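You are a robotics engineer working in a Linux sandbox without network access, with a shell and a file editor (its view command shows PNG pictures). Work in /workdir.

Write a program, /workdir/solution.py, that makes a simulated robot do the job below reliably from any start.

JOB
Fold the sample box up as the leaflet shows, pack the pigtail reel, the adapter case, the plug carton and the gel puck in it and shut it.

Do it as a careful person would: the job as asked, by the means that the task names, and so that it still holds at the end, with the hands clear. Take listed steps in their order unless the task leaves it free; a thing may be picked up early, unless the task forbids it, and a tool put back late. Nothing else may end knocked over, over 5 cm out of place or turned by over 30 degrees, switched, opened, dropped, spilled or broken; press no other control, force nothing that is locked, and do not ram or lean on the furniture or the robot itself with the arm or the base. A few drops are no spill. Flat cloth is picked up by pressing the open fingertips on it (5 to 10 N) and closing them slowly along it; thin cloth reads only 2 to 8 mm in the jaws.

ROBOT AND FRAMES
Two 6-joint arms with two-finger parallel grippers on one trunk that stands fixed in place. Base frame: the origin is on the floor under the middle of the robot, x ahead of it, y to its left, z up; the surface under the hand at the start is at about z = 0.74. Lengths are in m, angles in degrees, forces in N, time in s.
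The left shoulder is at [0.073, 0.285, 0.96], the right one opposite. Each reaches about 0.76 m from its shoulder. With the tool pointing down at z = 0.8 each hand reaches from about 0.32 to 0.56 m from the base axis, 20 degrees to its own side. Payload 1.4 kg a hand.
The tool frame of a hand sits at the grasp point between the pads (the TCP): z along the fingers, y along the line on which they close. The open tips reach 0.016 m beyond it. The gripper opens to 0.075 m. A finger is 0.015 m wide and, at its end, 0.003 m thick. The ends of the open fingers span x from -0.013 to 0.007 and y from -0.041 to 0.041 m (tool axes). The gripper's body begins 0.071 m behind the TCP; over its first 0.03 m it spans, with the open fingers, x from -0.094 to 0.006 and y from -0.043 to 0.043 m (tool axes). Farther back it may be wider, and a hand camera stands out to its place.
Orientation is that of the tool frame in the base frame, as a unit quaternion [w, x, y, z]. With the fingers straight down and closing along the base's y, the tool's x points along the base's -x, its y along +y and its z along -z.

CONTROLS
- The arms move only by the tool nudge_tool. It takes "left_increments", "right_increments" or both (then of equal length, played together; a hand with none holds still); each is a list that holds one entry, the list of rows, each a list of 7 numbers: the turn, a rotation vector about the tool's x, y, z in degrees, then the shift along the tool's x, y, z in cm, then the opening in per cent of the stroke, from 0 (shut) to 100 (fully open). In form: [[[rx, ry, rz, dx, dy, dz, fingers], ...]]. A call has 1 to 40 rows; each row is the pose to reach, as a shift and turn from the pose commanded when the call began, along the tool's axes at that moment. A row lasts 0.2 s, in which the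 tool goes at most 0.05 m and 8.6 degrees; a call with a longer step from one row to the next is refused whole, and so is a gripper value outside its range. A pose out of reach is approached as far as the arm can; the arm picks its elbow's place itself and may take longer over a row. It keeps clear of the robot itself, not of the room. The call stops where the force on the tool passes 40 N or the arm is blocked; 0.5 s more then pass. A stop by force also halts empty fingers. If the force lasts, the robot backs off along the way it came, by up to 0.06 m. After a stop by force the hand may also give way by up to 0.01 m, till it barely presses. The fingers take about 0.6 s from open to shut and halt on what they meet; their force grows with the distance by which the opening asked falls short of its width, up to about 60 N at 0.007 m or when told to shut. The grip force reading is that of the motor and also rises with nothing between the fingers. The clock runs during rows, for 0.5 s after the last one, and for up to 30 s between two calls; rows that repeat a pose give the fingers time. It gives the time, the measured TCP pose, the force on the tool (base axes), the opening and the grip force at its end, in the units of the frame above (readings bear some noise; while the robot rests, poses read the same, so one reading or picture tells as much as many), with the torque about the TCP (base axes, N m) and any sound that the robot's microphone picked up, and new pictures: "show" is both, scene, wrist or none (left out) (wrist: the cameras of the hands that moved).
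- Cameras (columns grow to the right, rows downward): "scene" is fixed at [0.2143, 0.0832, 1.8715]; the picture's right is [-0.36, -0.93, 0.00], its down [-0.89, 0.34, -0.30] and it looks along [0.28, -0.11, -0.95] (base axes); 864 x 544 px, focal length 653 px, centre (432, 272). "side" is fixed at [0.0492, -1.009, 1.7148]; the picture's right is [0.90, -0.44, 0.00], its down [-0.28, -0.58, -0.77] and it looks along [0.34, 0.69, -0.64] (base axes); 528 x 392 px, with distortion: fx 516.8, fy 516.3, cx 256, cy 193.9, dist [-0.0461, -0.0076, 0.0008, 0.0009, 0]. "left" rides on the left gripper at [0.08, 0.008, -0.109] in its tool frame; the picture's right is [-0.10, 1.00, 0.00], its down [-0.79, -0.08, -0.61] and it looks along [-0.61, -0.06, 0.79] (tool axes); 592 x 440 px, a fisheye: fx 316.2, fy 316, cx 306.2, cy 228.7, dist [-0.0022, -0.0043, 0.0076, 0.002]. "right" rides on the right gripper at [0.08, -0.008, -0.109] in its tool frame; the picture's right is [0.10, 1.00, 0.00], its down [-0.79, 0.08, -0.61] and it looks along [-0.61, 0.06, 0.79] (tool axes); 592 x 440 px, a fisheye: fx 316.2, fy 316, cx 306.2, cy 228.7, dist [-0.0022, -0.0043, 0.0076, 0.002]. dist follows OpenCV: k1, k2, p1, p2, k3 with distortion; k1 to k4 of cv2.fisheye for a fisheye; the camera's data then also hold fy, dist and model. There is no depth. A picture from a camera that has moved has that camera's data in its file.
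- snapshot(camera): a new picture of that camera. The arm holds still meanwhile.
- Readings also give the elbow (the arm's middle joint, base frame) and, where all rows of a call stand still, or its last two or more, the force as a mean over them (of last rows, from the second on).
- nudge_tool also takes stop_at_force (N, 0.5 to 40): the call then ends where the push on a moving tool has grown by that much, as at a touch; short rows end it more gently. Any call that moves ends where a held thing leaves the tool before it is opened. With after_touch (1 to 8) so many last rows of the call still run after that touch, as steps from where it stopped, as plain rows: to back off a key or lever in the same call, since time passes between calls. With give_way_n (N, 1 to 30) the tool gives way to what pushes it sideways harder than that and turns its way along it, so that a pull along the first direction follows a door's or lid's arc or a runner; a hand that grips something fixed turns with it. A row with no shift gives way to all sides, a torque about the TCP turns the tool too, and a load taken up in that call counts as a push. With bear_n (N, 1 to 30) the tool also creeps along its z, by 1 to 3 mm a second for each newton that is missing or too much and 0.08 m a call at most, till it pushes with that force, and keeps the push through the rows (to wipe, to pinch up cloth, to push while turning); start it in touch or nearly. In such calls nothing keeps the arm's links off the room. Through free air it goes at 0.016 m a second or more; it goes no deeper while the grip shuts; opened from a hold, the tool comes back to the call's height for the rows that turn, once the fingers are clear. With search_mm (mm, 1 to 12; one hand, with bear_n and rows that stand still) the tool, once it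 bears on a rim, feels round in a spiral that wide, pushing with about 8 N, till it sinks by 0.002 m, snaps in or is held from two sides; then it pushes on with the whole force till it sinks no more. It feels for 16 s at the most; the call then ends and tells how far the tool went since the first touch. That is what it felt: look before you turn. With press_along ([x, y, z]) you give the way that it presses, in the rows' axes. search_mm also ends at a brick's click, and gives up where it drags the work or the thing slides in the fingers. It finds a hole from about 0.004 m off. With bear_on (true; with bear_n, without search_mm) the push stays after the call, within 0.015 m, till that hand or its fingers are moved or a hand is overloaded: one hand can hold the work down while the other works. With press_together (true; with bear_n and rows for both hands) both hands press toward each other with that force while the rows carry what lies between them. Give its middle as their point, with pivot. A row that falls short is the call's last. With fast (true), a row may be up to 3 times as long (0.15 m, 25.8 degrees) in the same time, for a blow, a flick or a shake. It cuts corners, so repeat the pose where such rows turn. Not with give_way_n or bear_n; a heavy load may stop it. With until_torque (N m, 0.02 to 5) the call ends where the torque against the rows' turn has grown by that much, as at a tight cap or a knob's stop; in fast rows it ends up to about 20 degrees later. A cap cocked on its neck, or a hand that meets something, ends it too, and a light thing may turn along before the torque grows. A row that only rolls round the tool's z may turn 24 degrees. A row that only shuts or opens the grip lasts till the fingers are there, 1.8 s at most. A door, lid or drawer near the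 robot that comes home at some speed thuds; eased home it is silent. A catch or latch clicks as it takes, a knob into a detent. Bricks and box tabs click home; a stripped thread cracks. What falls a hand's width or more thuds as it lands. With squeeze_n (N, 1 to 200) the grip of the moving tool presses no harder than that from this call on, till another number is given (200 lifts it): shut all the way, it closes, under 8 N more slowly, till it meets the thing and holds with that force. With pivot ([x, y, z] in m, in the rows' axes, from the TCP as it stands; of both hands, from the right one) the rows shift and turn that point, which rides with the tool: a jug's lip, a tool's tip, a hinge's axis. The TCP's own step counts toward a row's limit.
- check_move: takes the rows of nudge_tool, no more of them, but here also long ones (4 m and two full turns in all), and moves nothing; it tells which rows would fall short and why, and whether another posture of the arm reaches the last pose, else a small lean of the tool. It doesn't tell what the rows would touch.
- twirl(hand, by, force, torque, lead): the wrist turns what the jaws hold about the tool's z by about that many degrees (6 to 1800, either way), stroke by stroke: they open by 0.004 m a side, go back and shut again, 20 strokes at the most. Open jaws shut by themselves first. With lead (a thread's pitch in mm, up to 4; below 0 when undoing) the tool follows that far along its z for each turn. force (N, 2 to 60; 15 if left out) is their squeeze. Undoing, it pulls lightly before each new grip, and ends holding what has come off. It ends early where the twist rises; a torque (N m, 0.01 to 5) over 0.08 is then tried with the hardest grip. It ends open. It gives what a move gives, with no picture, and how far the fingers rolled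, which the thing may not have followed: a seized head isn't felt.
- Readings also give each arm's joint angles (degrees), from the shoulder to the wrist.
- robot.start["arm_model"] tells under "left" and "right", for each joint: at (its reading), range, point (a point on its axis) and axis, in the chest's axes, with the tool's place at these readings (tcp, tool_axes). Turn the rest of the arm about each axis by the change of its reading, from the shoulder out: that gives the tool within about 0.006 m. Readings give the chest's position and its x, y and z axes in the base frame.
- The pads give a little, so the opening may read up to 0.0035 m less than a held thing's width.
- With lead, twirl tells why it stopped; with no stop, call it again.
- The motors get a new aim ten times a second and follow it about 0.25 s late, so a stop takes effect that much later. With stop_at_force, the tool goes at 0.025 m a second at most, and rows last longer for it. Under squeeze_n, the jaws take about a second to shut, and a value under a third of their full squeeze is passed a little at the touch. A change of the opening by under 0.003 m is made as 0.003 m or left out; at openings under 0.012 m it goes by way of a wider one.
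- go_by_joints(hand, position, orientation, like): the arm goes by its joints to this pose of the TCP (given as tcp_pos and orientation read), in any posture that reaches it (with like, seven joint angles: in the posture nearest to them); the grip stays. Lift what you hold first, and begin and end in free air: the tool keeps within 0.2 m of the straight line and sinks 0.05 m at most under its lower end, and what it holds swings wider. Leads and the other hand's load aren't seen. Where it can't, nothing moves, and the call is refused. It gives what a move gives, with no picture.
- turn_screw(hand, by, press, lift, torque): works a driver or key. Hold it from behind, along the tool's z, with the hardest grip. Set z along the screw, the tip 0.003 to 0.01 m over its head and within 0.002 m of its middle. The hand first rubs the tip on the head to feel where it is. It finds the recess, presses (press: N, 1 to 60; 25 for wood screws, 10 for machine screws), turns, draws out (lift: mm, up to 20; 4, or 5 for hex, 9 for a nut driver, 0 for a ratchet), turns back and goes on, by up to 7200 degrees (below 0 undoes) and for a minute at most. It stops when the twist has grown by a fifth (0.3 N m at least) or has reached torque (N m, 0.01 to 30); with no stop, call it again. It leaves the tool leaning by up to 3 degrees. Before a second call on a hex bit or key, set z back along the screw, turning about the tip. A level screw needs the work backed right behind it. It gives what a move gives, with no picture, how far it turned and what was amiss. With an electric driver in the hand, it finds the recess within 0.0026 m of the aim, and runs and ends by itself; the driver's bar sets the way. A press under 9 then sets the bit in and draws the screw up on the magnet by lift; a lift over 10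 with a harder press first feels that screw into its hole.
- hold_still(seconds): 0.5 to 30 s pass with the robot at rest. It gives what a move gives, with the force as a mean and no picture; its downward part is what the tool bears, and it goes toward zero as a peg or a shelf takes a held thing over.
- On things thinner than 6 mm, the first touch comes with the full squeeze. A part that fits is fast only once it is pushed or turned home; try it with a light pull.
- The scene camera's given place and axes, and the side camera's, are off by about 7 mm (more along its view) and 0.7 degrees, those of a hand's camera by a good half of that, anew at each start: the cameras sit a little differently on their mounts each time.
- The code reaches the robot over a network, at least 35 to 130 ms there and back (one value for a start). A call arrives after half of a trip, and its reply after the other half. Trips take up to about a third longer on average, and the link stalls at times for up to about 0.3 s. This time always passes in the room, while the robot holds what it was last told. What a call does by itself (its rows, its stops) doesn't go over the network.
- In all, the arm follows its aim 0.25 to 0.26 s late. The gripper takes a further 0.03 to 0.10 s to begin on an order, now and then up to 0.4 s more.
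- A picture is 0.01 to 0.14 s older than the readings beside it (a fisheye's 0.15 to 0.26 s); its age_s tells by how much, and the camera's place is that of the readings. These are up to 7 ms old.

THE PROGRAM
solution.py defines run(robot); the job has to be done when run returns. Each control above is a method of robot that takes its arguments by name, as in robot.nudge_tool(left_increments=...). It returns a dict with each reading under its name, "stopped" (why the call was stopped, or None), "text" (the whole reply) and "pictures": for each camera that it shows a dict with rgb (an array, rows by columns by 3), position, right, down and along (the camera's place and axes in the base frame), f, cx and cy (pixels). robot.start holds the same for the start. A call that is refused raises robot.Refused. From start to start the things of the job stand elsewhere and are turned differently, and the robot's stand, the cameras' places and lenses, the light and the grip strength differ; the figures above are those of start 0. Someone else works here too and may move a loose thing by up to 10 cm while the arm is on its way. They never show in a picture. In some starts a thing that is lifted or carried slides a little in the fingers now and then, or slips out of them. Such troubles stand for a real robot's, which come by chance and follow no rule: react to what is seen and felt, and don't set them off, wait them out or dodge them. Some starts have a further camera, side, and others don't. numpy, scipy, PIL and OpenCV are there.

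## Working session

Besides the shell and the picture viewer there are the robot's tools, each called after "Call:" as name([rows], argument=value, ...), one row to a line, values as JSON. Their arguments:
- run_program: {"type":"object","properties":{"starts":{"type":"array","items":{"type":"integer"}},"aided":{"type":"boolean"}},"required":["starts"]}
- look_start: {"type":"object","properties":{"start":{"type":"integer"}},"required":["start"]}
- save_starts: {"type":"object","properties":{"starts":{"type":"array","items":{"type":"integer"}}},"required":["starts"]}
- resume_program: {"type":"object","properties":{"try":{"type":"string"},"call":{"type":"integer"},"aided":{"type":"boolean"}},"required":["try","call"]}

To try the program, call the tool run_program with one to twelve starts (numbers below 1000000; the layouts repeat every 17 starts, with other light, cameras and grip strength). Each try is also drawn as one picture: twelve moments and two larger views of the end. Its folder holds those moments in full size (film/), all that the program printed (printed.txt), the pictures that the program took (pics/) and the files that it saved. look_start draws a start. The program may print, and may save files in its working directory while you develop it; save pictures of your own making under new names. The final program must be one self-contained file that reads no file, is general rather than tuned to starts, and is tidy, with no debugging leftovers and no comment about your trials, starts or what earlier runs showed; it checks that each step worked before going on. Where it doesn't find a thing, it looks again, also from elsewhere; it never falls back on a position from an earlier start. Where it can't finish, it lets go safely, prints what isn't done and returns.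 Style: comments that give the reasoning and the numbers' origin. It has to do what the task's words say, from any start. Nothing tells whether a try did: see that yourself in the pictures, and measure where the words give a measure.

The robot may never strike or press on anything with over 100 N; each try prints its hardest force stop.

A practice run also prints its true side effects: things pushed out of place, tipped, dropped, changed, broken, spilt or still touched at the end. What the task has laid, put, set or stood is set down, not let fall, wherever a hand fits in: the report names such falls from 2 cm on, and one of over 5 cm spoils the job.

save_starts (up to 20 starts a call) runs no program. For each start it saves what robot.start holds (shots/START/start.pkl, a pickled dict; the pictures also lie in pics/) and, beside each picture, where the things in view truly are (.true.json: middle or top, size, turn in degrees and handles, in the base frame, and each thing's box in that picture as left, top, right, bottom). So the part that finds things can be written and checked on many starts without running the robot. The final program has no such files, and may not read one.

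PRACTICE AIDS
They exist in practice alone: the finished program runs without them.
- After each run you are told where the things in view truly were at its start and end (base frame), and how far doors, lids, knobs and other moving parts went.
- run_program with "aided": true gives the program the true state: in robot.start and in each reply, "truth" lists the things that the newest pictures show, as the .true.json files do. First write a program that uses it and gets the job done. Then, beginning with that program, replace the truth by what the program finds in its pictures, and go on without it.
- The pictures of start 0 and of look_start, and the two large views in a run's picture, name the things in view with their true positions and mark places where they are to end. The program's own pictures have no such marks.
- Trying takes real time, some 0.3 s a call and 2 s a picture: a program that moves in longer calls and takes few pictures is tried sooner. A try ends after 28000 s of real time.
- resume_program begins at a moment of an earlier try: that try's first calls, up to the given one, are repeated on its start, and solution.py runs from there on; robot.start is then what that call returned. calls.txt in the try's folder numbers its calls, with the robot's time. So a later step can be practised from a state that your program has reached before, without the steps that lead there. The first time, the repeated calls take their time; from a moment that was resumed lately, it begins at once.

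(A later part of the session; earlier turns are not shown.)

```bash
cd /workdir && cat src/e_fold.py | sed -n 420,807p
```

```text
        let_go(rig, ["left"])
        rig.go("right", Leg(tilted(0) @ grip, step=0.012))
        raise
    unhand(rig, "right", 0.025, 0.04)
    park(rig, "right")
    rig.go("left", bending(rig, G, "front", 0.15)(30, spring("front", 30))._replace(step=0.012))
    rig.estimate.expect("front", 30, 4)


def raise_front(rig):
    top = 94  # the ears stop the wall at 92 degrees
    place_box(rig, LID_RIGHT)
    park(rig, "left")
    places = [rig.estimate.box() @ about(0.3 * Y, -15 * X)] + [rig.place_of("front", {"front": a}) for a in (30, 60, top)]
    # The fingers flare to one side, and have to pass between the ears.
    G = plan_pinch("left", places, (0, -0.109), Y, range(-10, 11, 5)) @ shift(0.008 * X)
    if rig.angle("front") < 22:
        take_front(rig, G)
    else:
        pinch(rig, "left", "front", G, 0.065)
    crease_over(rig, "left", "front", top, bending(rig, G, "front", 0.15))
    follow_grip(rig, "left", "front", G)
    unhand(rig, "left", 0.065, 0.04)


def curl_front(rig):
    """Of two creases in a row only one ever yields, since it grows softer as it does.

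    The fingertips lie on the narrow top strip, so that the top crease is the one; the grip is light, so
    that a card taken too deep slides out as far as it must."""
    def angles(roll):
        return {"front": np.interp(roll, (0, 20), (51, 45)), "top": roll}

    def leg(roll, torque):
        """A push straight down on the top crease keeps that torque off the front wall's foot."""
        T = rig.place_of("inner", angles(roll)) @ G
        return turning(T, rig.place_of("top", angles(roll)), "top", torque, 1 + 15 * torque)

    top = 92
    place_box(rig, LID_RIGHT)
    G = plan_pinch("left", [rig.place_of("inner", angles(roll)) for roll in (0, top / 2, top)],
                   (0, -0.1225), Y, range(-20, 21, 5))
    pinch(rig, "left", "top", G, 0.052)
    crease_over(rig, "left", "top", top, leg, squeeze_n=25, sliding=True)
    rig.estimate.expect("front", 45, 8)
    follow_grip(rig, "left", "inner", G)
    unhand(rig, "left", 0.052, 0.04)


def from_front(rig, tilt, outer, width, push=(0, 0), **more):
    """The left hand's leg with its outer fingertip at a point of the box and the inner one `width` from it.

    The hand leans out over the front wall by `tilt`, and the fingers push inward and upward."""
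    B, z = rig.estimate.box(), Y * sin(tilt) - UP * cos(tilt)
    T = B @ tool(z, X, outer + width / 2 * np.cross(X, z))
    return Leg(T, width, B[:3, :3] @ np.array([0, *push]), 0.008)._replace(**more)


def astride_front(rig, tilt, width, height, push=(0, 0), front=90, clear=0.0, **more):
    """The outer fingertip is on the front wall, at a height over its foot."""
    outer = apply(frames({"front": front})["front"], [0, -0.0765 - height, -clear])
    return from_front(rig, tilt, outer, width, push, **more)


# Tilt, width, height and push that keep the outer fingertip in one place and the inner one 33 mm down the
# inner wall, while first the top crease and then the inner one fold over the ears. The pushes are the creases' own.
# The jaws close with the hand lying so flat that the inner fingertip passes 0.01 m over the inner wall's edge.
ROLL = ((66, STROKE, 0.026, (6, -1)), (66, 0.054, 0.025, (5, -1)), (55, 0.055, 0.024, (5, -1)),
        (45, 0.054, 0.023, (4, -4)), (33, 0.049, 0.022, (3, -6)), (23, 0.044, 0.021, (2, -8)),
        (13, 0.04, 0.018, (2, -9)), (4, 0.033, 0.015, (3, -7)), (-2, 0.026, 0.014, (4, -3)))


def roll_front(rig):
    """With the jaws wide open, clear of the inner wall's edge, one finger first stands the front wall up."""
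    def before():
        return astride_front(rig, 56, STROKE, 0.034, front=min(60, rig.angle("front")), clear=0.012).pose

    place_box(rig, LID_RIGHT)
    press(rig, "right", (0, 0.06), 22, 35)
    travel(rig, "left", before(), STROKE)
    home_in(rig, "left", before, 0.004)
    rig.go("left", astride_front(rig, 56, STROKE, 0.034, (3, 2), front=65))
    for stage in ROLL:
        rig.go("left", astride_front(rig, *stage, wait=2), sliding=True, squeeze_n=25)
        rig.note(f"roll {stage[0]}", "left")
    if rig.arms["left"].pose()[2, 3] - rig.arms["left"].aimed_pose()[2, 3] > 0.014:
        raise Trouble("the inner wall doesn't get past the ears")
    seat_tabs(rig)
    let_up(rig, "right")


def tabs_home(rig):
    """Nothing else in this job clicks."""
    return rig.clicks >= 2


def seat_tabs(rig):
    """The tabs scrape over the base to their slots and click in when the inner wall is drawn down by 1 mm.

    Rolling the shut hand moves one pad against the other: outward it lifts the inner wall, so that the
    tabs don't jam on the way, and inward it draws that wall down."""
    def squeeze(tilt, width, force, down=1, wait=4):
        leg = astride_front(rig, tilt, width, 0.014, (2, -down), gap=0, wait=wait)
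        rig.go("left", leg, sliding=True, squeeze_n=force)

    squeeze(2, 0.018, 40)
    for force in (30, 40, 50):
        squeeze(6, 0.012, 40)
        squeeze(6, 0.01, 200, wait=8)
        squeeze(-2, 0.01, force)
        rig.note("squeezed", "left")
        if rig.arms["left"].gap_read < 0.006:
            raise Trouble("the inner wall has slipped from the fingers")
        for tilt, down in ((-8, 8), (-14, 12), (-19, 16), (-24, 20)):
            if not tabs_home(rig):
                squeeze(tilt, 0.012, force, down)
                rig.note(f"dragged {tilt}", "left")
        rig.go("left", astride_front(rig, 0, 0.01, 0.014, (0, -3), gap=0), sliding=True, squeeze_n=10)
        if tabs_home(rig):
            break
    else:
        raise Trouble("the tabs haven't clicked into their slots")
    for crease, angle in LOCKED.items():
        rig.estimate.expect(crease, angle, 1)
    rig.estimate.box_touched()
    unhand(rig, "left", 0.035)


# The creases' angles once the tabs are in.
LOCKED = {"front": 89.5, "top": 82, "inner": 98, ("side", -1): 89, ("side", 1): 89, ("ear", -1, -1): 90,
          ("ear", 1, -1): 90}


# ---------------------------------------------------------------- steps 6 and 7: back wall, wings and flap

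def raise_back(rig):
    """The tray is tipped over the back wall, which stays flat on the table, as far as the arm reaches."""
    def tipped(angle):
        return rig.estimate.box() @ about(PANELS["back"][1], -angle * X)

    def leg(angle, torque):
        """Pressed down so hard, the back wall bears the torque within its own height and spares the lid's crease."""
        return turning(tipped(angle) @ grip, rig.estimate.box(), "back", -torque, 3 + 15 * torque)

    top = 86
    place_box(rig, LID_RIGHT)
    park(rig, "left")
    G = take_wall(rig, "right", "front", [tipped(a) for a in (0, 45, top)])
    grip = frames(rig.estimate.angles())["front"] @ G
    rig.estimate.expect("back", 0, 1)
    crease_over(rig, "right", "back", top, leg, back_to=0)
    follow_grip(rig, "right", "front", G)
    rig.estimate.expect("back", 36, 6)
    unhand(rig, "right", 0.025)


def leaning(x, y, yaw, tilt):
    """A place of the box with its back lifted off the table."""
    return on_table(x, y, yaw) @ about(-0.078 * Y, tilt * X)


# How the left hand offers each wing to the right one, whose wrist then has room for the whole fold.
OFFERED = {-1: leaning(0.42, 0.02, 130, 12), 1: leaning(0.46, -0.01, 152, 16)}


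def fold_wing(rig, s):
    """The right hand takes the wing from its far end, where its body passes over the lid."""
    wing, top = ("wing", s), 150

    def grip(slant):
        return tool(-Y * cos(slant) - s * X * sin(slant), -s * X, np.array([0.116 * s, 0.231, CARD / 2]))

    def leg(angle, torque):
        P = rig.place_of(wing, {wing: angle})
        return turning(P @ G, P, wing, torque, 0)

    G = grip(easiest("right", range(10, 31, 5), cost=lambda slant: -slant / 4, poses_of=lambda slant: [
        rig.place_of(wing, {wing: a}) @ grip(slant) for a in np.linspace(rig.angle(wing), top, 7)]))
    pinch(rig, "right", wing, G, 0.022)
    crease_over(rig, "right", wing, top, leg)
    check_card(rig, "right")
    unhand(rig, "right", 0.06)


def fold_flap(rig):
    """The flap is left springy, since only its rub on the front wall holds the lid shut."""
    def place(angle):
        """Towards the end the arm has to bear the lid down a little."""
        return rig.place_of("flap", {"flap": angle, "back": rig.angle("back") - np.interp(angle, (50, top), (0, 10))})

    def leg(angle, torque):
        return turning(place(angle) @ G, place(angle), "flap", torque, 0)

    top = 100
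    G = plan_pinch("right", [place(a) for a in np.linspace(rig.angle("flap"), top, 4)], (0, 0.279), -Y)
    pinch(rig, "right", "flap", G, 0.024)
    crease_over(rig, "right", "flap", top, leg)
    check_card(rig, "right")
    unhand(rig, "right", 0.025)


def wing_done(rig, s):
    return rig.angle(("wing", s)) > 80


def flap_done(rig):
    return rig.angle("flap") > 42


def fold_lid_edges(rig):
    """The left hand holds the box by its front wall all the while, and leaves it ready for packing."""
    def offer(B):
        rig.go("left", Leg(B @ grip, push=-3 * UP, step=0.008))
        check_card(rig, "left")
        rig.estimate.put_box(rig.arms["left"].pose() @ inv(grip), 4, 2, lying=False)
        for crease in ("back", "lid"):
            rig.estimate.expect(crease, rig.angle(crease), 3)
        rig.look("left")

    park(rig, "right")
    G = take_wall(rig, "left", "front", [rig.estimate.box(), *OFFERED.values(), LID_RAISED, PACKING])
    grip = frames(rig.estimate.angles())["front"] @ G
    try:
        for s in (-1, 1):
            if not wing_done(rig, s):
                offer(OFFERED[s])
                fold_wing(rig, s)
        if not flap_done(rig):
            offer(LID_RAISED)
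            fold_flap(rig)
    except Trouble:
        let_go(rig, ["right"])
        rig.go("left", Leg(LID_RAISED @ grip, step=0.008))
        raise
    finally:
        park(rig, "right")
    offer(LID_RAISED)
    bring(rig, "left", "front", G, PACKING)
    unhand(rig, "left", 0.025)


# ---------------------------------------------------------------- step 8: the lid

def rise(rig):
    """The angle by which the lid stands open."""
    return 180 - rig.angle("back") - rig.angle("lid")


def from_behind(rig, tilt, upper, gap, push=ZERO, **more):
    """The right hand's leg with its upper fingertip at a point of the box, leaning back by `tilt`.

    The flatter the hand lies, the more it has to point away from the robot for the wrist's sake."""
    B, R = rig.estimate.box(), turn(-np.interp(tilt, (35, 70), (8, 40)) * UP)
    z = turn(np.interp(tilt, (35, 70), (8, 0)) * Y) @ R @ (-Y * sin(tilt) - UP * cos(tilt))
    T = B @ tool(z, R @ X, upper, finger(1, gap))
    return Leg(T, gap, B[:3, :3] @ push, 0.012, at=finger(1, gap))._replace(**more)


def under_lid(rig, back, lid, tilt, gap=0.0, force=0.0, along=0.055, clear=0.0, **more):
    """The upper fingertip pushes on the lid's outside, so far along from its hinge."""
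    F = frames({"back": back, "lid": lid})["lid"]
    return from_behind(rig, tilt, apply(F, [0, 0.1213 + along, -0.001 - clear]), gap, force * F[:3, 2], **more)


def brace(rig, force=0.0, clear=0.0, height=0.034, **more):
    """The right hand's shut fingers back the box up."""
    return from_behind(rig, 35, np.array([0, 0.083 + clear, height]), 0, -force * Y, **more)


def cradle(rig, rising, flap, push=(0, 0), clear=0.0, back=86, **more):
    """The left hand has the lid's front corner between its fingertips, one on the lid, one 26 mm down the flap."""
    F, tilt = frames({"back": back, "lid": 180 - back - rising, "flap": flap}), np.clip(56 - rising, 10, 35)
    outer, normal = apply(F["flap"], [0, 0.2905, -clear]), F["lid"][:3, 2]
    width = (apply(F["lid"], [0, 0.26, -clear]) - outer) @ normal / ((Y * cos(tilt) + UP * sin(tilt)) @ normal)
    return from_front(rig, tilt, outer, width, push, step=0.006)._replace(**more)


def on_lid(rig, rising, tilt, width, push=(0, 0), **more):
    """The left hand's inner fingertip bears on the lid, 20 mm from its front edge."""
    inner = apply(frames({"back": 86, "lid": 94 - rising})["lid"], [0, 0.2445, 0])
    return from_front(rig, tilt, inner - width * (Y * cos(tilt) + UP * sin(tilt)), width, push, **more)


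def swing_lid(rig):
    """The right hand brings the lid over until its wings have slid in behind the sides.

    The left one holds the front wall down, and then only backs it up, out of the flap's way."""
    back, lid = rig.angle("back"), rig.angle("lid")
    park(rig, "right")
    G = take_wall(rig, "left", "front", way_to(rig, LID_RAISED))
    bring(rig, "left", "front", G, LID_RAISED)
    rig.go("left", Leg(rig.arms["left"].aimed_pose(), push=-6 * UP))
    rig.look("left")
    if back + lid < 60:
        travel(rig, "right", under_lid(rig, back, lid, 70, along=0.17, clear=0.03).pose, 0)
        rig.go("right", under_lid(rig, back, lid, 70, along=0.1, clear=0.015),
               under_lid(rig, back + 12, lid, 70, along=0.075, clear=0.006), under_lid(rig, 62, lid + 2, 68, 0, 1.5),
               under_lid(rig, 75, lid + 5, 66, 0.01, 2))
    else:
        travel(rig, "right", under_lid(rig, back, lid, 66, clear=0.04).pose, 0)
        rig.go("right", under_lid(rig, back, lid, 66))
    rig.go("right", under_lid(rig, 91, max(10, lid - 10), 63, 0.025, 3), under_lid(rig, 92, 26, 56, 0.04, 4))
    rig.note("lid up", "right")
    rig.go("left", astride_front(rig, 0, 0.01, 0.022, gap=0), astride_front(rig, 0, 0.03, 0.03, (3, 0), wait=1),
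           astride_front(rig, 25, 0.033, 0.033, (3, 0)), astride_front(rig, 55, 0.035, 0.036, (3, 0)),
           astride_front(rig, 55, 0.018, 0.036, (3, 0)), sliding=True)
    for lid, tilt, gap in ((40, 48, 0.05), (50, 42, 0.055), (58, 37, 0.058), (65, 33, 0.06)):
        rig.go("right", under_lid(rig, 91, lid, tilt, gap, 4, wait=1), sliding=True)
        rig.note(f"lid {lid}", "right")
    rig.go("right", under_lid(rig, 90, 63, 34, 0.06, 2), sliding=True)
    rig.go("left", astride_front(rig, 55, 0.018, 0.036, clear=0.045), astride_front(rig, 45, 0.03, 0.1, clear=0.045),
           sliding=True)
    rig.estimate.expect("back", 89, 3)
    rig.estimate.expect("lid", 66, 5)
    rig.estimate.box_touched(4, 2)
    rig.look("left", each("lid", 35, 85))


def tuck_flap(rig):
    """The left hand folds the flap in past the front wall and lowers the lid, while the right one backs the box up."""
    def near():
        return cradle(rig, rise(rig), rig.angle("flap"), clear=0.008, back=rig.angle("back"))

    def backed(leg, force):
        rig.move({"left": [leg._replace(wait=2)], "right": [brace(rig, force, wait=2)]}, sliding=True)
        rig.note("tuck", "left", "right")

    rig.go("left", near()._replace(pose=shift(0.02 * UP) @ near().pose, step=0.015), near())
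    home_in(rig, "left", lambda: near().pose)
    flap = rig.angle("flap")
    rig.go("left", cradle(rig, rise(rig), flap + 8, (1, -1), back=rig.angle("back")), cradle(rig, 22, flap + 10, (1, -2)),
           sliding=True)
    away = shift(0.02 * UP + 0.03 * rig.estimate.box()[:3, 1]) @ rig.arms["right"].aimed_pose()
    rig.go("right", Leg(rig.arms["right"].aimed_pose()), Leg(away), brace(rig, 0, 0.02, 0.07), brace(rig, 0, 0.01),
           brace(rig, 1), sliding=True)
    backed(cradle(rig, 22, 80, (2.5, -2)), 1.5)
    backed(cradle(rig, 22, 100, (4, -1.5)), 3)
    for crease, angle, spread in (("back", 86, 3), ("lid", 72, 4), ("flap", 100, 10)):
        rig.estimate.expect(crease, angle, spread)
    rig.estimate.box_touched(4, 2)
    rig.look("left")
    # The flap's edge clears the front wall from 97 degrees on, and is behind it from a rise of 13 degrees down.
    backed(cradle(rig, 21, 110, (4, -1.5)), 3)
    backed(cradle(rig, 15, 108, (4, -2)), 3)
    # The hand rolls, so that the outer fingertip stays 12 mm over the front wall and can't hook into it.
    backed(on_lid(rig, 10, 24, 0.026, (3, -3)), 3)
    backed(on_lid(rig, 6, 6, 0.027, (1, -4)), 1)
    backed(on_lid(rig, 2, -12, 0.028, (0, -4)), 0)
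    rig.move({"left": [on_lid(rig, 2, -12, 0.028), on_lid(rig, 22, 0, 0.028)],
              "right": [brace(rig, 0, 0.01), brace(rig, 0, 0.04, 0.06)]}, sliding=True)
    for crease, angle in (("back", 86), ("lid", 88), ("flap", 88)):
        rig.estimate.expect(crease, angle, 3)
    rig.estimate.box_touched(4, 2)
    rig.look("left", each("lid", 44, 94))


def press_lid(rig):
    """Presses harder and harder until the lid lies level with the walls, where the flap stands on the base."""
    park(rig, "right")
    travel(rig, "left", on_lid(rig, rise(rig) + 12, 8, 0).pose, 0)
    home_in(rig, "left", lambda: on_lid(rig, rise(rig) + 12, 8, 0).pose, 0.004)
    for down in (4, 6, 9, 12):
        leg = on_lid(rig, 0, 8, 0, (0, -down), wait=3)
        rig.go("left", leg)
        if rig.arms["left"].pose()[2, 3] < leg.pose[2, 3] - 0.001:
            break
    rig.call("hold_still", seconds=4)
    rig.note(f"shut {down}", "left")
    sunk = rig.arms["left"].pose()[2, 3] < leg.pose[2, 3] + 0.005
    rig.go("left", on_lid(rig, 0, 8, 0), on_lid(rig, 15, 8, 0))
    if not sunk:
        raise Trouble("the lid won't go down")
    for crease, angle in (("back", 86), ("lid", 94), ("flap", 85)):
        rig.estimate.expect(crease, angle, 1.5)


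def shut_lid(rig):
    """Takes the lid on from wherever it stands; below 13 degrees only a tucked flap can be holding it."""
    if rise(rig) > 55:
        swing_lid(rig)
    elif rise(rig) > 13:
        travel(rig, "right", brace(rig, 0, 0.02, 0.07).pose, 0)
        travel(rig, "left", shift(0.03 * UP) @ cradle(rig, rise(rig), rig.angle("flap"), clear=0.008).pose)
    if rise(rig) > 13:
        tuck_flap(rig)
    if rise(rig) > 13:
        raise Trouble("the flap hasn't stayed in")
    press_lid(rig)
```

```bash
cd /workdir && cat src/c_robot.py
```

```text
# ---------------------------------------------------------------- moving the soft arms

class Trouble(Exception):
    """A step has not worked."""


# A leg of a move: where the tool is truly to go, the jaws' gap, the force that the point `at` is to
# push with there, the length of a row, the number of rows to stay on for, and the torque to turn with.
Leg = namedtuple("Leg", "pose gap push step wait at twist", defaults=(None, ZERO, 0.02, 0, TIP, ZERO))

STIFFNESS = np.array([80, 80, 80, 10, 10, 10.0])  # N m per radian, from how far the joints yield to a push
LAG = np.array([[-0.35, -1.35, -1.0, -0.9, -0.8, -0.6], [0.35, 1.0, 0.7, 0.8, 0.6, 0.6]])  # by friction, each way
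SLACK = 0.125  # an arm 0.15 m from its command counts as blocked


def read_pose(reply, hand):
    return pose(Rotation.from_quat(np.roll(reply[hand + "_orientation"], -1)).as_matrix(), reply[hand + "_tcp_pos"])


def steps_between(A, B, length, degrees):
    D = inv(A) @ B
    return int(np.ceil(max(np.linalg.norm(D[:3, 3]) / length, np.linalg.norm(turn_of(D)) / degrees, 1e-3)))


class Arm:
    """Turns true poses and forces into rows that allow for the joints' offsets, friction and give."""

    def __init__(self, hand, start, estimate):
        self.hand, self.estimate = hand, estimate
        self.command = self.reading = read_pose(start, hand)
        self.gap = self.gap_read = start[hand + "_finger_gap"]
        self.push, self.lead, self.lag, self.adrift = np.zeros(6), np.zeros(6), LAG, False
        self.aim = self.read_joints()
        pic = start["pictures"][hand]
        self.given_mount = inv(self.reading) @ camera_pose(pic)
        self.mount = fit_mount(pic, self.given_mount, self.gap)

    def read_joints(self):
        return joints(self.hand, self.reading)[0]

    def true_joints(self):
        return self.read_joints() + self.estimate.offsets(self.hand)

    def pose(self):
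        return tool_at(self.hand, self.true_joints())

    def aimed_pose(self):
        return tool_at(self.hand, self.aim + self.estimate.offsets(self.hand))

    def trim(self):
        """At rest in free air: learns from its miss how far each joint trails its command that way."""
        miss = self.aim - self.read_joints()
        self.lag = np.clip(self.lag + 0.7 * miss * (self.lead == self.lag), LAG - 0.8, LAG + 0.8)
        self.aim, self.lead = self.read_joints(), self.lead + miss

    def row(self, q, gap, push, at):
        """The pose to command so that the joints truly come to q."""
        before, self.aim = self.aim, q - self.estimate.offsets(self.hand)
        self.lead = np.clip(self.lead + 8 * (self.aim - before), *self.lag)
        give, plain = np.degrees(torques(self.hand, q, at, push) / STIFFNESS), tool_at(self.hand, self.aim)
        for share in np.arange(1, 0, -0.05):
            T = tool_at(self.hand, np.clip(self.aim + self.lead + share * give, LOW + 2, HIGH - 2))
            if np.linalg.norm(T[:3, 3] - plain[:3, 3]) < SLACK:
                break
        self.gap, self.push = self.gap if gap is None else gap, push
        return T, self.gap

    def rows(self, legs):
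        """Straight lines to legs that name a pose; a sweep of the joints to those that name six angles."""
        rows = []
        for leg in legs:
            q0, A, push = self.aim + self.estimate.offsets(self.hand), self.aimed_pose(), self.push
            more = np.r_[leg.push, leg.twist] - push
            if leg.pose.ndim == 1:
                n = max(steps_between(A, tool_at(self.hand, leg.pose), leg.step, 7), int(abs(leg.pose - q0).max() / 7))
                path = [q0 + (leg.pose - q0) * (i + 1) / n for i in range(n)]
            else:
                n = max(steps_between(A, leg.pose, leg.step, 6), int(np.linalg.norm(more) / 4))
                path, margins = zip(*(joints(self.hand, between(A, leg.pose, (i + 1) / n)) for i in range(n)))
                if min(margins) < -4:
                    raise Trouble(f"a pose is out of the {self.hand} hand's reach")
            rows += [self.row(q, leg.gap, push + more * (i + 1) / n, leg.at) for i, q in enumerate(path)]
            rows += rows[-1:] * leg.wait
        return rows

    def increments(self, rows):
        """Rows as nudge_tool takes them, from the pose now commanded."""
        steps = [(inv(self.command) @ T, min(100, 100 * gap / STROKE)) for T, gap in rows]
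        return [[np.r_[turn_of(D), 100 * D[:3, 3], opening].tolist() for D, opening in steps]]


def split(start, rows):
    """Cuts rows that are longer than nudge_tool allows."""
    result = []
    for T, gap in rows:
        parts = steps_between(start, T, 0.049, 8.5)
        result += [(between(start, T, (j + 1) / parts), gap) for j in range(parts)]
        start = T
    return result


class Rig:
    """The robot with what is known of it and of the box."""

    def __init__(self, robot):
        self.robot, self.estimate = robot, Estimate()
        self.arms = {hand: Arm(hand, robot.start, self.estimate) for hand in HANDS}
        self.reply, self.items, self.rests, self.clicks = robot.start, make_items(), {}, 0
        self.stand = self.lid_away = None

    def call(self, control, **arguments):
        try:
            reply = getattr(self.robot, control)(**arguments)
        except self.robot.Refused as refusal:
            raise Trouble(refusal) from refusal
        if "time" in reply:
            self.reply = reply
            self.clicks += sum(line.count("click") for line in reply["text"].splitlines() if line.startswith("heard"))
            for hand, arm in self.arms.items():
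                before = arm.read_joints()
                arm.reading, arm.gap_read = read_pose(reply, hand), reply[hand + "_finger_gap"]
                travel = np.linalg.norm(arm.read_joints() - before)
                if travel > 0.3:
                    self.estimate.arm_moved(hand, travel)
        return reply

    def has_let_up(self, hand):
        """An overload between two calls acts as a stop of which no reply tells, except that a hard push is gone."""
        return -self.arms[hand].push[2] > 8 and np.linalg.norm(self.reply[hand + "_contact_force"]) < 4

    def move(self, legs, sliding=False, **options):
        """Plays each hand's legs together; raises Trouble where the robot stops them.

        The robot also stops where card slides out from between the fingers; with `sliding` the move
        then goes on. A stop takes the push off both hands, so the other one is told its pose again."""
        try:
            rows = {hand: self.arms[hand].rows(legs[hand]) for hand in legs}
            while any(rows.values()):
                rows = {hand: split(self.arms[hand].command, rows[hand]) for hand in rows}
                count = max(map(len, rows.values()))
                rows = {hand: rest + rest[-1:] * (count - len(rest)) for hand, rest in rows.items()}
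                arguments = {hand + "_increments": self.arms[hand].increments(rows[hand][:40]) for hand in rows}
                reply, done = self.call("nudge_tool", show="none", **arguments, **options), 40
                for hand in rows:
                    self.arms[hand].command = rows[hand][:40][-1][0]
                    self.arms[hand].adrift |= "out of reach" in reply["text"]
                if reply["stopped"]:
                    for hand, arm in self.arms.items():
                        rows.setdefault(hand, [(arm.command, arm.gap)] * count)
                        arm.command = arm.reading
                    if not (sliding and "left the tool" in reply["stopped"]):
                        raise Trouble(reply["stopped"])
                    done = min(int(re.search(r"row (\d+)", reply["stopped"])[1]), count - 1)
                elif any(self.has_let_up(hand) for hand in HANDS if hand not in rows):
                    for arm in self.arms.values():
                        arm.command, arm.adrift = arm.reading, True
                    raise Trouble("the hand that held the box down has let up")
                if max(map(float, re.findall(r"short by ([\d.]+) m", reply["text"])), default=0) > 0.008:
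                    raise Trouble("an arm fell short of its pose")
                rows = {hand: rest[done:] for hand, rest in rows.items()}
        except Trouble:
            for arm in self.arms.values():
                arm.aim, arm.push, arm.lead = arm.read_joints(), np.zeros(6), np.zeros(6)
            raise

    def anchor(self, hand):
        """Rows count from the last command, which isn't known after one that fell short; this sets it anew."""
        arm = self.arms[hand]
        T = tool_at(hand, arm.aim + arm.lead)
        self.note(f"!! anchor {np.round(arm.aim - arm.read_joints(), 1)}")
        self.call("go_by_joints", hand=hand, position=T[:3, 3].tolist(),
                  orientation=np.roll(Rotation.from_matrix(T[:3, :3]).as_quat(), 1).tolist())
        arm.command, arm.adrift = T, False

    def go(self, hand, *legs, **options):
        self.move({hand: legs}, **options)

    def picture(self, camera, settle=True):
        """A fisheye's picture is up to 0.26 s old, so the arm first comes to rest."""
        if settle and camera in HANDS:
            self.call("hold_still", seconds=0.5)
        pic = dict(self.call("snapshot", camera=camera)["pictures"][camera])
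        if camera in HANDS:
            arm = self.arms[camera]
            pic.update(hand=camera, mount=arm.mount, joints=joints(camera, camera_pose(pic) @ inv(arm.given_mount))[0])
        return pic

    def look(self, camera, *doubts):
        """Brings the estimate up to date. Each doubt lists options for creases that may not be as expected."""
        pic = self.picture(camera)
        for options in doubts:
            self.estimate.reconsider([pic], options)
        self.estimate.update(pic)
        return pic

    def angle(self, crease):
        return self.estimate.angles()[crease]

    def place_of(self, panel="base", angles=()):
        """The motion that takes a panel from the flat blank to the table, with these creases changed."""
        return self.estimate.box() @ frames({**self.estimate.angles(), **dict(angles)})[panel]


# Corners of the gripper's body, of its wider rail, of the wrist and of the camera.
HULL = np.array([(x, s * y, z) for s in (-1, 1) for x, y, z in (
    (-0.094, 0.043, -0.071), (0.006, 0.043, -0.071), (-0.094, 0.055, -0.1), (0.006, 0.055, -0.1),
    (-0.085, 0.04, -0.2), (0.0, 0.04, -0.2), (0.1, 0.02, -0.1))])


def ease(hand, poses):
    """The least room along these poses, in degrees to a joint's limit or in mm round the hand's body.

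    Besides the table there are the robot's own beam and trunk, with the margin that check_move keeps round them."""
    def room(T):
        x, y, z = apply(T, HULL).T
        gaps = z - TABLE - 0.006, np.maximum(x - 0.175, z - 0.885), np.maximum(x - 0.03, abs(y) - 0.13)
        return min(joints(hand, T)[1] - 2, 1000 * np.min(gaps))

    return min(map(room, poses))


def easiest(hand, options, poses_of, cost=lambda option: 0):
    """The option whose poses leave 12 degrees of room, or come nearest to that, at the least cost."""
    score, best = max(((min(12, ease(hand, poses_of(o))) - cost(o), k) for k, o in enumerate(options)))
    if ease(hand, poses_of(options[best])) < 0:
        raise Trouble(f"the {hand} hand can't reach")
    return options[best]


def headroom(rig):
    """The height over the table at which the fingertips clear the box."""
    return max(0.09, rig.estimate.rim()[:, 2].max() - TABLE + 0.04)


def travel(rig, hand, T, gap=None):
    """Goes up, sweeps across by the joints and comes down to T."""
    def raised(T):
        """High up, the arm reaches only with the fingers pitched outward."""
        tip = apply(T, TIP)
        lift, across = shift(max(0, TABLE + headroom(rig) - tip[2]) * UP), unit(np.cross(tip - shoulder(hand), UP))
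        options = [lift @ about(tip, pitch * across) @ T for pitch in (0, 6, -6, 12, -12, 18, 24, 30, 36)]
        return max(options, key=lambda option: min(joints(hand, option)[1], joints(hand, T)[1], 6))

    up = Leg(raised(rig.arms[hand].aimed_pose()), step=0.035)
    rig.go(hand, up, Leg(joints(hand, raised(T))[0], gap, step=0.04), Leg(T, step=0.025))


def park(rig, hand):
    """Beside the work and out of the scene camera's way, with the hand's own camera turned a little towards it."""
    arm, R = rig.arms[hand], turn(-18 * SIDE[hand] * UP)
    T = tool(R @ [0.26, 0, -1], -R[:, 0], [0.33, 0.34 * SIDE[hand], TABLE + 0.17])
    if steps_between(arm.aimed_pose(), T, 0.02, 6) > 1:
        travel(rig, hand, T, STROKE)
    if arm.adrift or abs(arm.aim - arm.read_joints())[:3].max() > 1.6:
        rig.anchor(hand)


def home_in(rig, hand, target, within=0.002):
    """Looks and corrects in free air until the fingertips stand at target(), which follows the estimate."""
    arm = rig.arms[hand]
    for _ in range(3):
        if not rig.estimate.explains(rig.look(hand)):
            raise Trouble("the box isn't as it was last seen")
        if np.linalg.norm(apply(arm.pose(), TIP) - apply(target(), TIP)) < within:
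            return
        arm.trim()
        rig.go(hand, Leg(target()))


def let_go(rig, hands=HANDS):
    """Takes the push off the hands, opens them a little and backs each out along its fingers."""
    hands = [hand for hand in hands if rig.arms[hand].pose()[2, 3] < TABLE + headroom(rig) + 0.02]
    for hand in hands:
        arm = rig.arms[hand]
        with suppress(Trouble):
            rig.go(hand, Leg(arm.pose()), Leg(arm.pose(), max(0.03, arm.gap_read + 0.008), wait=2), sliding=True)
    for hand in hands:
        for _ in range(3):
            with suppress(Trouble):
                rig.go(hand, Leg(rig.arms[hand].aimed_pose() @ shift(-0.02 * UP), step=0.01), sliding=True)


def stand_back(rig):
    """Parks the hands; one that the other was in the way of gets a second turn."""
    for hand in 2 * HANDS:
        with suppress(Trouble):
            park(rig, hand)


def views(rig):
    """Pictures from above and from the parked hands, then from each hand at other places, as long as wanted."""
    stand_back(rig)
    for camera in ("scene", *HANDS):
        yield rig.picture(camera)
    for x, y in ((0.3, 0.42), (0.46, 0.42), (0.44, 0.14), (0.3, 0.12)):
        for hand in HANDS:
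            place = np.array([x, y * SIDE[hand], TABLE + 0.2])
            outward = unit((place - shoulder(hand)) * [1, 1, 0])
            with suppress(Trouble):
                travel(rig, hand, tool(0.5 * outward - UP, -outward, place))
                pic = rig.picture(hand)
                park(rig, hand)
                yield pic


def survey(rig, *doubts, known=True):
    """Stands back and finds the box and the creases in doubt afresh; gives the three pictures.

    Where that doesn't explain the picture from above, the box is sought anywhere and every crease is doubted."""
    def refind(pic):
        T = find_box(pic, estimate.camera(pic), estimate.angles(), estimate.box() if known else None)
        if T is not None:
            estimate.put_box(T, 8, 3)
        return T is not None

    stand_back(rig)
    estimate, pics = rig.estimate, [rig.picture(camera, settle=camera == "left") for camera in ("scene", *HANDS)]
    for attempt in range(4):
        if not (refind(pics[0]) or any(map(refind, views(rig)))):
            raise Trouble("the box can't be found")
        # The creases are judged from a closer fit, made on a copy so that no picture counts twice.
        closer = copy.deepcopy(estimate)
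        closer.update(pics[0])
        for options in doubts:
            closer.reconsider(pics, options)
            for crease in options[0]:
                estimate.expect(crease, closer.angles()[crease], 4)
        if closer.explains(pics[0]):
            break
        if attempt == 1:
            known, doubts = False, (*doubts, *[each(crease, 0, 100) for crease in Estimate.CREASE])
    else:
        raise Trouble("the box doesn't look as it should")
    for pic in pics:
        estimate.update(pic)
    rig.note("survey", pics=pics)
    return pics


def each(crease, low, high):
    return [{crease: angle} for angle in range(low, high + 1, 5)]


def until(rig, what, step, done, *doubts, tries=4):
    """Does a step and looks at the outcome, again and again until it is done."""
    for _ in range(tries):
        if done():
            return
        try:
            step()
        except Trouble as trouble:
            print(f"While {what}: {trouble}.")
            let_go(rig)
        survey(rig, *doubts)
    if not done():
        raise Trouble(f"{what} hasn't worked")
```

```bash
cd /workdir && cat src/a_geom.py src/f_main.py dev/h.py; cat rl summ
```

```text
import copy
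import re
from collections import namedtuple
from contextlib import suppress

import cv2
import numpy as np
from scipy.spatial import KDTree
from scipy.spatial.transform import Rotation

# ---------------------------------------------------------------- geometry
# Lengths are in m, angles in degrees, poses are 4 x 4 matrices.

TABLE = 0.74
HANDS = ("left", "right")
OTHER = {"left": "right", "right": "left"}
SIDE = {"left": 1, "right": -1}  # the sign of y at that hand's shoulder
X, Y, UP = np.eye(3)
ZERO = np.zeros(3)


def sin(a):
    return np.sin(np.radians(a))


def cos(a):
    return np.cos(np.radians(a))


def unit(v):
    return np.asarray(v, float) / np.linalg.norm(v)


def wrap(a, period=360):
    return (a + period / 2) % period - period / 2


def turn(vector):
    """Rotation matrix of a rotation vector."""
    return cv2.Rodrigues(np.radians(np.asarray(vector, float)))[0]


def turn_of(R):
    return np.degrees(Rotation.from_matrix(R[:3, :3]).as_rotvec())


def pose(R=np.eye(3), p=ZERO):
    T = np.eye(4)
    T[:3, :3], T[:3, 3] = R, p
    return T


def shift(p):
    return pose(p=p)


def inv(T):
    return pose(T[:3, :3].T, -T[:3, :3].T @ T[:3, 3])


def apply(T, points):
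    return np.asarray(points) @ T[:3, :3].T + T[:3, 3]


def about(point, vector):
    """The motion that turns by a rotation vector about a point."""
    R = turn(vector)
    return pose(R, point - R @ point)


def on_table(x, y, yaw):
    return pose(turn(yaw * UP), [x, y, TABLE])


def yaw_of(T):
    return np.degrees(np.arctan2(T[1, 0], T[0, 0]))


def between(A, B, t):
    return pose(A[:3, :3] @ turn(t * turn_of(inv(A) @ B)), (1 - t) * A[:3, 3] + t * B[:3, 3])


# ---------------------------------------------------------------- the arms
# Link lengths and joint ranges are those of robot.start["arm_model"], in closed form.

LOW = np.array([-148, -88, 2, -88, 2, -118.0])
HIGH = np.array([173, 118, 175, 88, 178, 118.0])
UPPER, FORE, KINK, NECK = 0.264, 0.2523, 13.76, 0.074
WRIST = np.array([-0.044, 0, -0.1664])  # where the last two axes meet, in the tool frame
TIP = np.array([0.001, 0, 0.016])  # the middle of the fingers' ends
STROKE = 0.075


def shoulder(hand):
    return np.array([0.06, 0.3 * SIDE[hand], 0.96])


def links(hand, q):
    """Shoulder, elbow, forearm's end, wrist, the axes of the neck between them, tool pose."""
    s = -SIDE[hand]
    A = turn(s * q[0] * UP)
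    S = shoulder(hand) + 0.02 * A[:, 0]
    E = S + UPPER * A @ turn(q[1] * Y)[:, 2]
    F = E + FORE * A @ turn((q[1] + q[2] - KINK) * Y)[:, 2]
    N = A @ turn((q[1] + q[2] + q[3]) * Y)
    W = F + NECK * N[:, 2]
    R = N @ turn(s * (q[4] - 90) * X) @ turn(s * q[5] * UP)
    return S, E, F, W, N, pose(R, W - R @ WRIST)


def tool_at(hand, q):
    return links(hand, q)[-1]


def joints(hand, T):
    """Joint angles for a tool pose, and how far the tightest is from its limit (< 0: out of reach)."""
    s = -SIDE[hand]
    W = apply(T, WRIST) - shoulder(hand)
    az = np.arctan2(W[1], W[0])
    M = turn(-np.degrees(az) * UP) @ T[:3, :3]
    pitch = np.arctan2(M[0, 2], M[2, 2]) % (2 * np.pi)
    r = np.hypot(W[0], W[1]) - 0.02 - NECK * np.sin(pitch)
    z = W[2] - NECK * np.cos(pitch)
    d = np.hypot(r, z)
    bend = np.arccos(np.clip((d * d - UPPER**2 - FORE**2) / (2 * UPPER * FORE), -1, 1))
    q2 = np.arctan2(r, z) - np.arctan2(FORE * np.sin(bend), UPPER + FORE * np.cos(bend))
    q3 = bend + np.radians(KINK)
    q5 = np.pi / 2 + s * np.arcsin(np.clip(-M[1, 2], -1, 1))
    q = np.degrees([s * az, q2, q3, pitch - q2 - q3, q5, s * np.arctan2(M[1, 0], M[1, 1])])
    return q, min((q - LOW).min(), (HIGH - q).min(), (UPPER + FORE - d) * 1000)


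def torques(hand, q, point, push):
    """Joint torques that make a point of the tool push with this force and torque (six numbers)."""
    s = -SIDE[hand]
    S, E, F, W, N, T = links(hand, q)
    axes = np.array([s * UP, N[:, 1], N[:, 1], N[:, 1], s * N[:, 0], s * T[:3, 2]])
    return np.cross(axes, apply(T, point) - [shoulder(hand), S, E, F, W, W]) @ push[:3] + axes @ push[3:]


def finger(side, gap):
    """The end of one finger's pad, in the tool frame."""
    return TIP + side * gap / 2 * Y


def tool(z, camera, place, point=TIP):
    """The tool pose with the fingers along z, the camera towards `camera` and `point` at `place`."""
    z = unit(z)
    x = unit(camera - z * (z @ camera))
    R = np.c_[x, np.cross(z, x), z]
    return pose(R, place - R @ point)


# ---------------------------------------------------------------- the job

def clear_table(rig):
    pics = survey(rig, known=False)
    mat = find_mat(pics, [rig.estimate.camera(pic) for pic in pics])
    spot(rig, rig.items)
    for _ in range(12):
        in_the_way = [item for item in rig.items if not is_aside(rig, item)]
        if not in_the_way:
            break
        try:
            set_aside(rig, max(in_the_way, key=lambda item: abs(item.pose[1, 3])), mat)
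        except Trouble as trouble:
            print(f"While clearing the table: {trouble}.")
            let_go(rig)
            spot(rig, rig.items)
    else:
        raise Trouble("the items can't be moved out of the way")


def lay_out(rig):
    pic = survey(rig)[0]
    rig.stand = KDTree(find_stand(pic, rig.estimate.camera(pic)))
    goal = rig.lid_away = max((between(*LID_AWAY, t) for t in np.linspace(0, 1, 6)), key=lambda B: stand_gap(rig, [B]))
    until(rig, "laying the blank straight", lambda: slide_blank(rig, goal), lambda: is_at(rig, goal), tries=10)


def sides_up(rig):
    for hand in ("right", "left"):
        side, ear = ("side", SIDE_OF[hand]), ("ear", SIDE_OF[hand], 1)
        until(rig, "folding a side up", lambda: fold_side(rig, hand), lambda: rig.angle(side) > 60,
              each(side, 0, 100), each(ear, 0, 60))


def ears_in(rig):
    for hand in HANDS:
        ears = [("ear", SIDE_OF[hand], end) for end in (-1, 1)]
        until(rig, "folding the ears in", lambda: fold_ears(rig, hand), lambda: min(map(rig.angle, ears)) > 70,
              each(("side", SIDE_OF[hand]), 60, 105), *[each(ear, -40, 110) for ear in ears])


def front_up(rig):
    until(rig, "folding the front wall up", lambda: raise_front(rig), lambda: rig.angle("front") > 38,
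          each("front", 0, 80))


def front_curled(rig):
    bent = [{"front": front, "top": top} for front in range(15, 71, 5) for top in range(0, 81, 10)]
    until(rig, "creasing the front wall's top", lambda: curl_front(rig),
          lambda: rig.angle("top") + rig.angle("inner") > 35, bent)


def front_rolled(rig):
    for _ in range(4):
        try:
            roll_front(rig)
            survey(rig)
            return
        except Trouble as trouble:
            print(f"While rolling the front wall over: {trouble}.")
            let_go(rig)
            survey(rig, [{"front": front, "top": min(bend, 55), "inner": max(0, bend - 55)}
                         for front in range(30, 91, 6) for bend in range(10, 181, 15)])
    raise Trouble("rolling the front wall over hasn't worked")


# The lid's crease may have yielded along with the back wall's.
BACK_AND_LID = [{"back": back, "lid": lid} for back in range(0, 46, 5) for lid in (0, 10, 20, 30)]


def back_up(rig):
    until(rig, "folding the back wall up", lambda: raise_back(rig), lambda: rig.angle("back") > 22, BACK_AND_LID)


def edges_in(rig):
    until(rig, "folding the wings and the flap in", lambda: fold_lid_edges(rig),
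          lambda: wing_done(rig, -1) and wing_done(rig, 1) and flap_done(rig),
          BACK_AND_LID, each(("wing", -1), 0, 110), each(("wing", 1), 0, 110), each("flap", 0, 80))


def pack_items(rig):
    for _ in range(12):
        loose = [item for item in rig.items if item.packed is None]
        if not loose:
            check_packed(rig, survey(rig))
            if all(item.packed is not None for item in rig.items):
                return
            continue
        try:
            if not is_at(rig, PACKING):
                place_box(rig, PACKING)
            pack(rig, min(loose, key=lambda item: (own_hand(item), item.pose[0, 3])))
        except Trouble as trouble:
            print(f"While packing: {trouble}.")
            let_go(rig)
            survey(rig)
            spot(rig, loose)
            for item in loose:
                item.packed = in_box(rig, item)
    raise Trouble("packing hasn't worked")


def lid_shut(rig):
    ajar = [{"back": back, "lid": lid, "flap": 60} for back in range(30, 91, 10) for lid in range(0, 81, 10)]
    tucked = [{"back": 86, "lid": lid, "flap": 88} for lid in range(82, 95, 2)]
    until(rig, "shutting the lid", lambda: shut_lid(rig), lambda: rise(rig) < 5, ajar + tucked, tries=6)


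STEPS = (("the table cleared", clear_table), ("the blank laid out", lay_out), ("the sides up", sides_up),
         ("the ears in", ears_in), ("the front wall up", front_up), ("its top creased", front_curled),
         ("the front wall rolled over", front_rolled), ("the back wall up", back_up),
         ("the wings and the flap in", edges_in), ("the items packed", pack_items), ("the lid shut", lid_shut))


def run(robot):
    rig = Rig(robot)
    for k, (_, step) in enumerate(STEPS):
        try:
            step(rig)
        except Trouble as trouble:
            let_go(rig)
            stand_back(rig)
            print(f"Giving up: {trouble}. Not done: {', '.join(name for name, _ in STEPS[k:])}.")
            return
    print("The box is folded, packed and shut.")


# ---- development harness
import os, pickle, traceback
np.set_printoptions(precision=3, suppress=True, linewidth=220)
_LOG = open("log.txt", "a")
def log(*a): _LOG.write(" ".join(str(x) for x in a) + "\n"); _LOG.flush()
NAMES = {"left front ear": ("ear", -1, -1), "left back ear": ("ear", -1, 1), "right front ear": ("ear", 1, -1), "right back ear": ("ear", 1, 1), "left side": ("side", -1), "right side": ("side", 1), "front wall": "front", "wall top": "top", "inner wall": "inner", "back wall": "back", "lid": "lid", "lid flap": "flap", "left lid wing": ("wing", -1), "right lid wing": ("wing", 1)}
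def short(n): return n if isinstance(n, str) else n[0][0].upper() + "".join("+" if s > 0 else "-" for s in n[1:])
PEEK = True
_print = print
def print(*a): log('>>>>>', *a); _print(*a)
def blobs(hand, q):
    S, E, F, W, N, T = links(hand, q); out = N[:, 0] * -1
    caps = [(E, F, .035), (F, W, .03), (W, W + .06 * out, .036), (W, apply(T, [-.044, 0, -.1]), .035),
            (apply(T, [-.07, .03, -.088]), apply(T, [-.018, .03, -.088]), .024), (apply(T, [-.07, -.03, -.088]), apply(T, [-.018, -.03, -.088]), .024),
            (apply(T, [0, 0, -.13]), apply(T, [.085, 0, -.112]), .016), (apply(T, [-.03, 0, -.06]), apply(T, [0, 0, 0]), .014)]
    return np.array([[*(a + (b - a) * t), r] for a, b, r in caps for t in np.linspace(0, 1, 6)])
def clearance(ql, qr):
    a, b = blobs("left", ql), blobs("right", qr)
    d = np.linalg.norm(a[:, None, :3] - b[None, :, :3], axis=2) - a[:, None, 3] - b[None, :, 3]
    i, j = np.unravel_index(d.argmin(), d.shape)
    return d.min() * 1000, "fnmhrrcg"[i // 6] + "fnmhrrcg"[j // 6]
_row = Arm.row
def row(self, q, *a):
    self.trace = getattr(self, "trace", []) + [q]; return _row(self, q, *a)
Arm.row = row
class DevRig(Rig):
    def move(self, legs, *a, **k):
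        first = {h: arm.true_joints() for h, arm in self.arms.items()}
        for arm in self.arms.values(): arm.trace = []
        try: super().move(legs, *a, **k)
        finally:
            tr = {h: [first[h]] + arm.trace for h, arm in self.arms.items()}; n = max(map(len, tr.values()))
            if np.linalg.norm(tool_at("left", tr["left"][-1])[:3, 3] - tool_at("right", tr["right"][-1])[:3, 3]) < .35 or n > 10:
                c = min(clearance(*[tr[h][min(i, len(tr[h]) - 1)] for h in HANDS]) for i in range(n - 1, -1, -2))
                if c[0] < 35: log(f"[{self.n}] near {c[0]:.0f}{c[1]}", traceback.extract_stack()[-3].name, traceback.extract_stack()[-2].name)
    n = 0; clicks = 0; true = None; tbox = None; shots = None
    def call(self, control, **a):
        r = super().call(control, **a); self.n += 1
        if self.true is None: self.true = {}
        for t in r.get("truth", []):
            if "now" in t: self.true[NAMES[t["name"][11:]]] = t["now"]
            elif t["name"] == "sample box": self.tbox = t
            elif "centre" in t: self.true[t["name"]] = t
        extra = [l for l in r["text"].split("\n") if l and not l.startswith(("left_", "right_", "time", "chest", "left joints", "right joints", "taken", "stops so far"))]
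        if extra or r.get("stopped"): log(f"[{self.n}] !!", r.get("stopped"), [e[:200] for e in extra])
        return r
    def fresh(self, n, v):
        self.last = getattr(self, "last", {}); old = self.last.get(n, (0, 0)); self.last[n] = v
        return old != v
    def state(self):
        A = self.estimate.angles(); B = self.estimate.box(); t = self.tbox; s = ""
        if t: s = f"box {t['centre'][0]:.3f} {t['centre'][1]:.3f} {(t['centre'][2]-.741)*1000:.0f} y{t['yaw']:.0f} t{t['tilt']} e{np.round((apply(B,[0,0,.001])-t['centre'])*1000).astype(int)}{wrap(yaw_of(B)-t['yaw']):.0f} "
        else: s = f"box {B[:3,3]} {yaw_of(B):.0f} "
        return s + " ".join(f"{short(n)}={self.true.get(n, np.nan):.0f}/{A[n]:.0f}" for n in A if self.fresh(n, (round(self.true.get(n, 0) / 3), round(A[n] / 3))))
    def hand_state(self, h):
        a = self.arms[h]; B = inv(self.estimate.box()); T = B @ a.pose()
        return f"{h[0]} tip{np.round(apply(T,TIP)*1000).astype(int)} miss{np.round((apply(T,TIP)-apply(B@a.aimed_pose(),TIP))*1000).astype(int)}{np.round(turn_of(T@inv(B@a.aimed_pose()))).astype(int)} g{a.gap_read*1000:.1f}/{self.reply[h+'_finger_force']:.0f} F{np.round(B[:3,:3]@self.reply[h+'_contact_force']).astype(int)}"
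    def picture(self, camera, settle=True):
        p = super().picture(camera, settle)
        pickle.dump((p, self.estimate.__dict__, self.true, self.tbox), open(f"p{self.n:03d}.pkl", "wb"))
        return p
    def look(self, camera, *d):
        p = super().look(camera, *d)
        log(f"[{self.n}] look {camera} {'%d/%d' % self.estimate.agreement(p)}", self.hand_state(camera) if camera in HANDS else "", self.state())
        return p
    def note(self, msg, *hands, pics=(), item=None):
        if self.tbox and hands and PEEK: self.picture(hands[0], False)
        extra = ["%d/%d" % self.estimate.agreement(p) for p in pics]
        if item is not None or "put down" in msg or "moved" in msg:
            item = item or next(i for i in self.items if i.name in msg); t = self.true.get(item.name)
            if t: extra += [t["centre"], t["yaw"], t["tilt"], "err", np.round((item.pose[:2, 3] - t["centre"][:2]) * 1000)]
        log(f"[{self.n}] {msg}:", *extra, *[self.hand_state(h) for h in hands], self.state())
    def mark(self, name):
        self.call("hold_still", seconds=.5)
        st = {k: v for k, v in self.__dict__.items() if k not in ("robot", "arms", "estimate", "items")}; st["_items"] = [{k: v for k, v in i.__dict__.items() if k != "colour"} for i in self.items]
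        pickle.dump((st, self.estimate.__dict__, {h: {k: v for k, v in a.__dict__.items() if k != "estimate"} for h, a in self.arms.items()}), open(f"ck_{name}.pkl", "wb"))
        log(f"=== mark {name} call {self.n} t={self.reply['time']:.0f}")
def stages(robot, fs):
    if robot.start["time"] > 1:
        d, name = open("/workdir/resume.txt").read().split()
        st, e, arms = pickle.load(open(f"/workdir/runs/{d}/ck_{name}.pkl", "rb"))
        rig = DevRig.__new__(DevRig); rig.__dict__.update(st); rig.robot = robot; rig.estimate = Estimate(); rig.estimate.__dict__.update(e); rig.arms = {}; rig.last = {}; rig.robot = robot; rig.items = make_items(); rig.rests = st.get("rests", {})
        for i, d in zip(rig.items, st["_items"]): i.__dict__.update(d)
        for h in HANDS:
            a = rig.arms[h] = Arm.__new__(Arm); a.lag = LAG; a.adrift = False; a.load = np.zeros(6); a.__dict__.update(arms[h]); a.estimate = rig.estimate; a.push = np.r_[a.push, 0, 0, 0][:6]
        fs = fs[[n for n, _ in fs].index(name) + 1:]
    else: rig = DevRig(robot)
    try:
        for n, f in fs: f(rig); rig.mark(n)
    except Exception:
        log(traceback.format_exc()[-900:])
def use_truth(rig):
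    t = rig.tbox; rig.estimate.put_box(on_table(*t["centre"][:2], t["yaw"]), 4, 1.5)
    for n in Estimate.CREASE: rig.estimate.expect(n, rig.true.get(n, 0), 2 if abs(rig.true.get(n, 0)) > 2 else .3)
def moments(rig, hand, creases):
    t = rig.tbox; B = on_table(*t["centre"][:2], t["yaw"]); F = frames(rig.true_angles()); r = rig.reply
    f, m, p = -np.array(r[hand + "_contact_force"]), -np.array(r[hand + "_wrist_torque"]), rig.arms[hand].pose()[:3, 3]
    return " ".join(f"M{short(c)}={((m + np.cross(p - apply(B @ F[c], PANELS[c][1]), f)) @ ((B @ F[c])[:3, :3] @ PANELS[c][2])):.2f}" for c in creases)
DevRig.true_angles = lambda self: {n: self.true.get(n, 0) for n in Estimate.CREASE}

STAGES = [(f.__name__, f) for _, f in STEPS]
def run(robot): stages(robot, STAGES)
#!/bin/bash
# rl RUN [lines]: the roll's log
awk '/mark ears_in/,/mark front_rolled/' /workdir/runs/$1/log.txt | grep "held:\|roll\|squeezed\|dragged\|survey\|>>>\|click" | grep -v "held thing" | sed -E 's/box [0-9. -]+ y-?[0-9]+ t0 //; s/ e\[[^]]*\]-?[0-9]+//; s/ miss\[[^]]*\]\[[^]]*\]//; s/(=-?[0-9]+)\/-?[0-9]+/\1/g; s/ E[-+]+=[0-9]+//g; s/box [0-9. -]+ y-?[0-9]+//' | cut -c1-110 | head -${2:-30}
#!/bin/bash
# summ N : troubles and last mark of the last N runs
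for d in $(ls -d /workdir/runs/*|tail -$1); do echo "## $(basename $d) $(grep '=== mark' $d/log.txt | tail -1 | cut -c10-)"
awk '{ if (match($0,/^\[[0-9]+\]/)) n=substr($0,1,RLENGTH); if ($0 ~ /^=== mark/) m=$3; if ($0 ~ /^>>>>>|Error|Trouble:|has moved/) print m, n, substr($0,1,120); else if ($0 ~ /!!|\] near / && $0 !~ /held thing left|heard: click|again False/) print m, substr($0,1,150); if ($0 ~ /\] lack/) k++ }' $d/log.txt | head -${2:-14}; done
```

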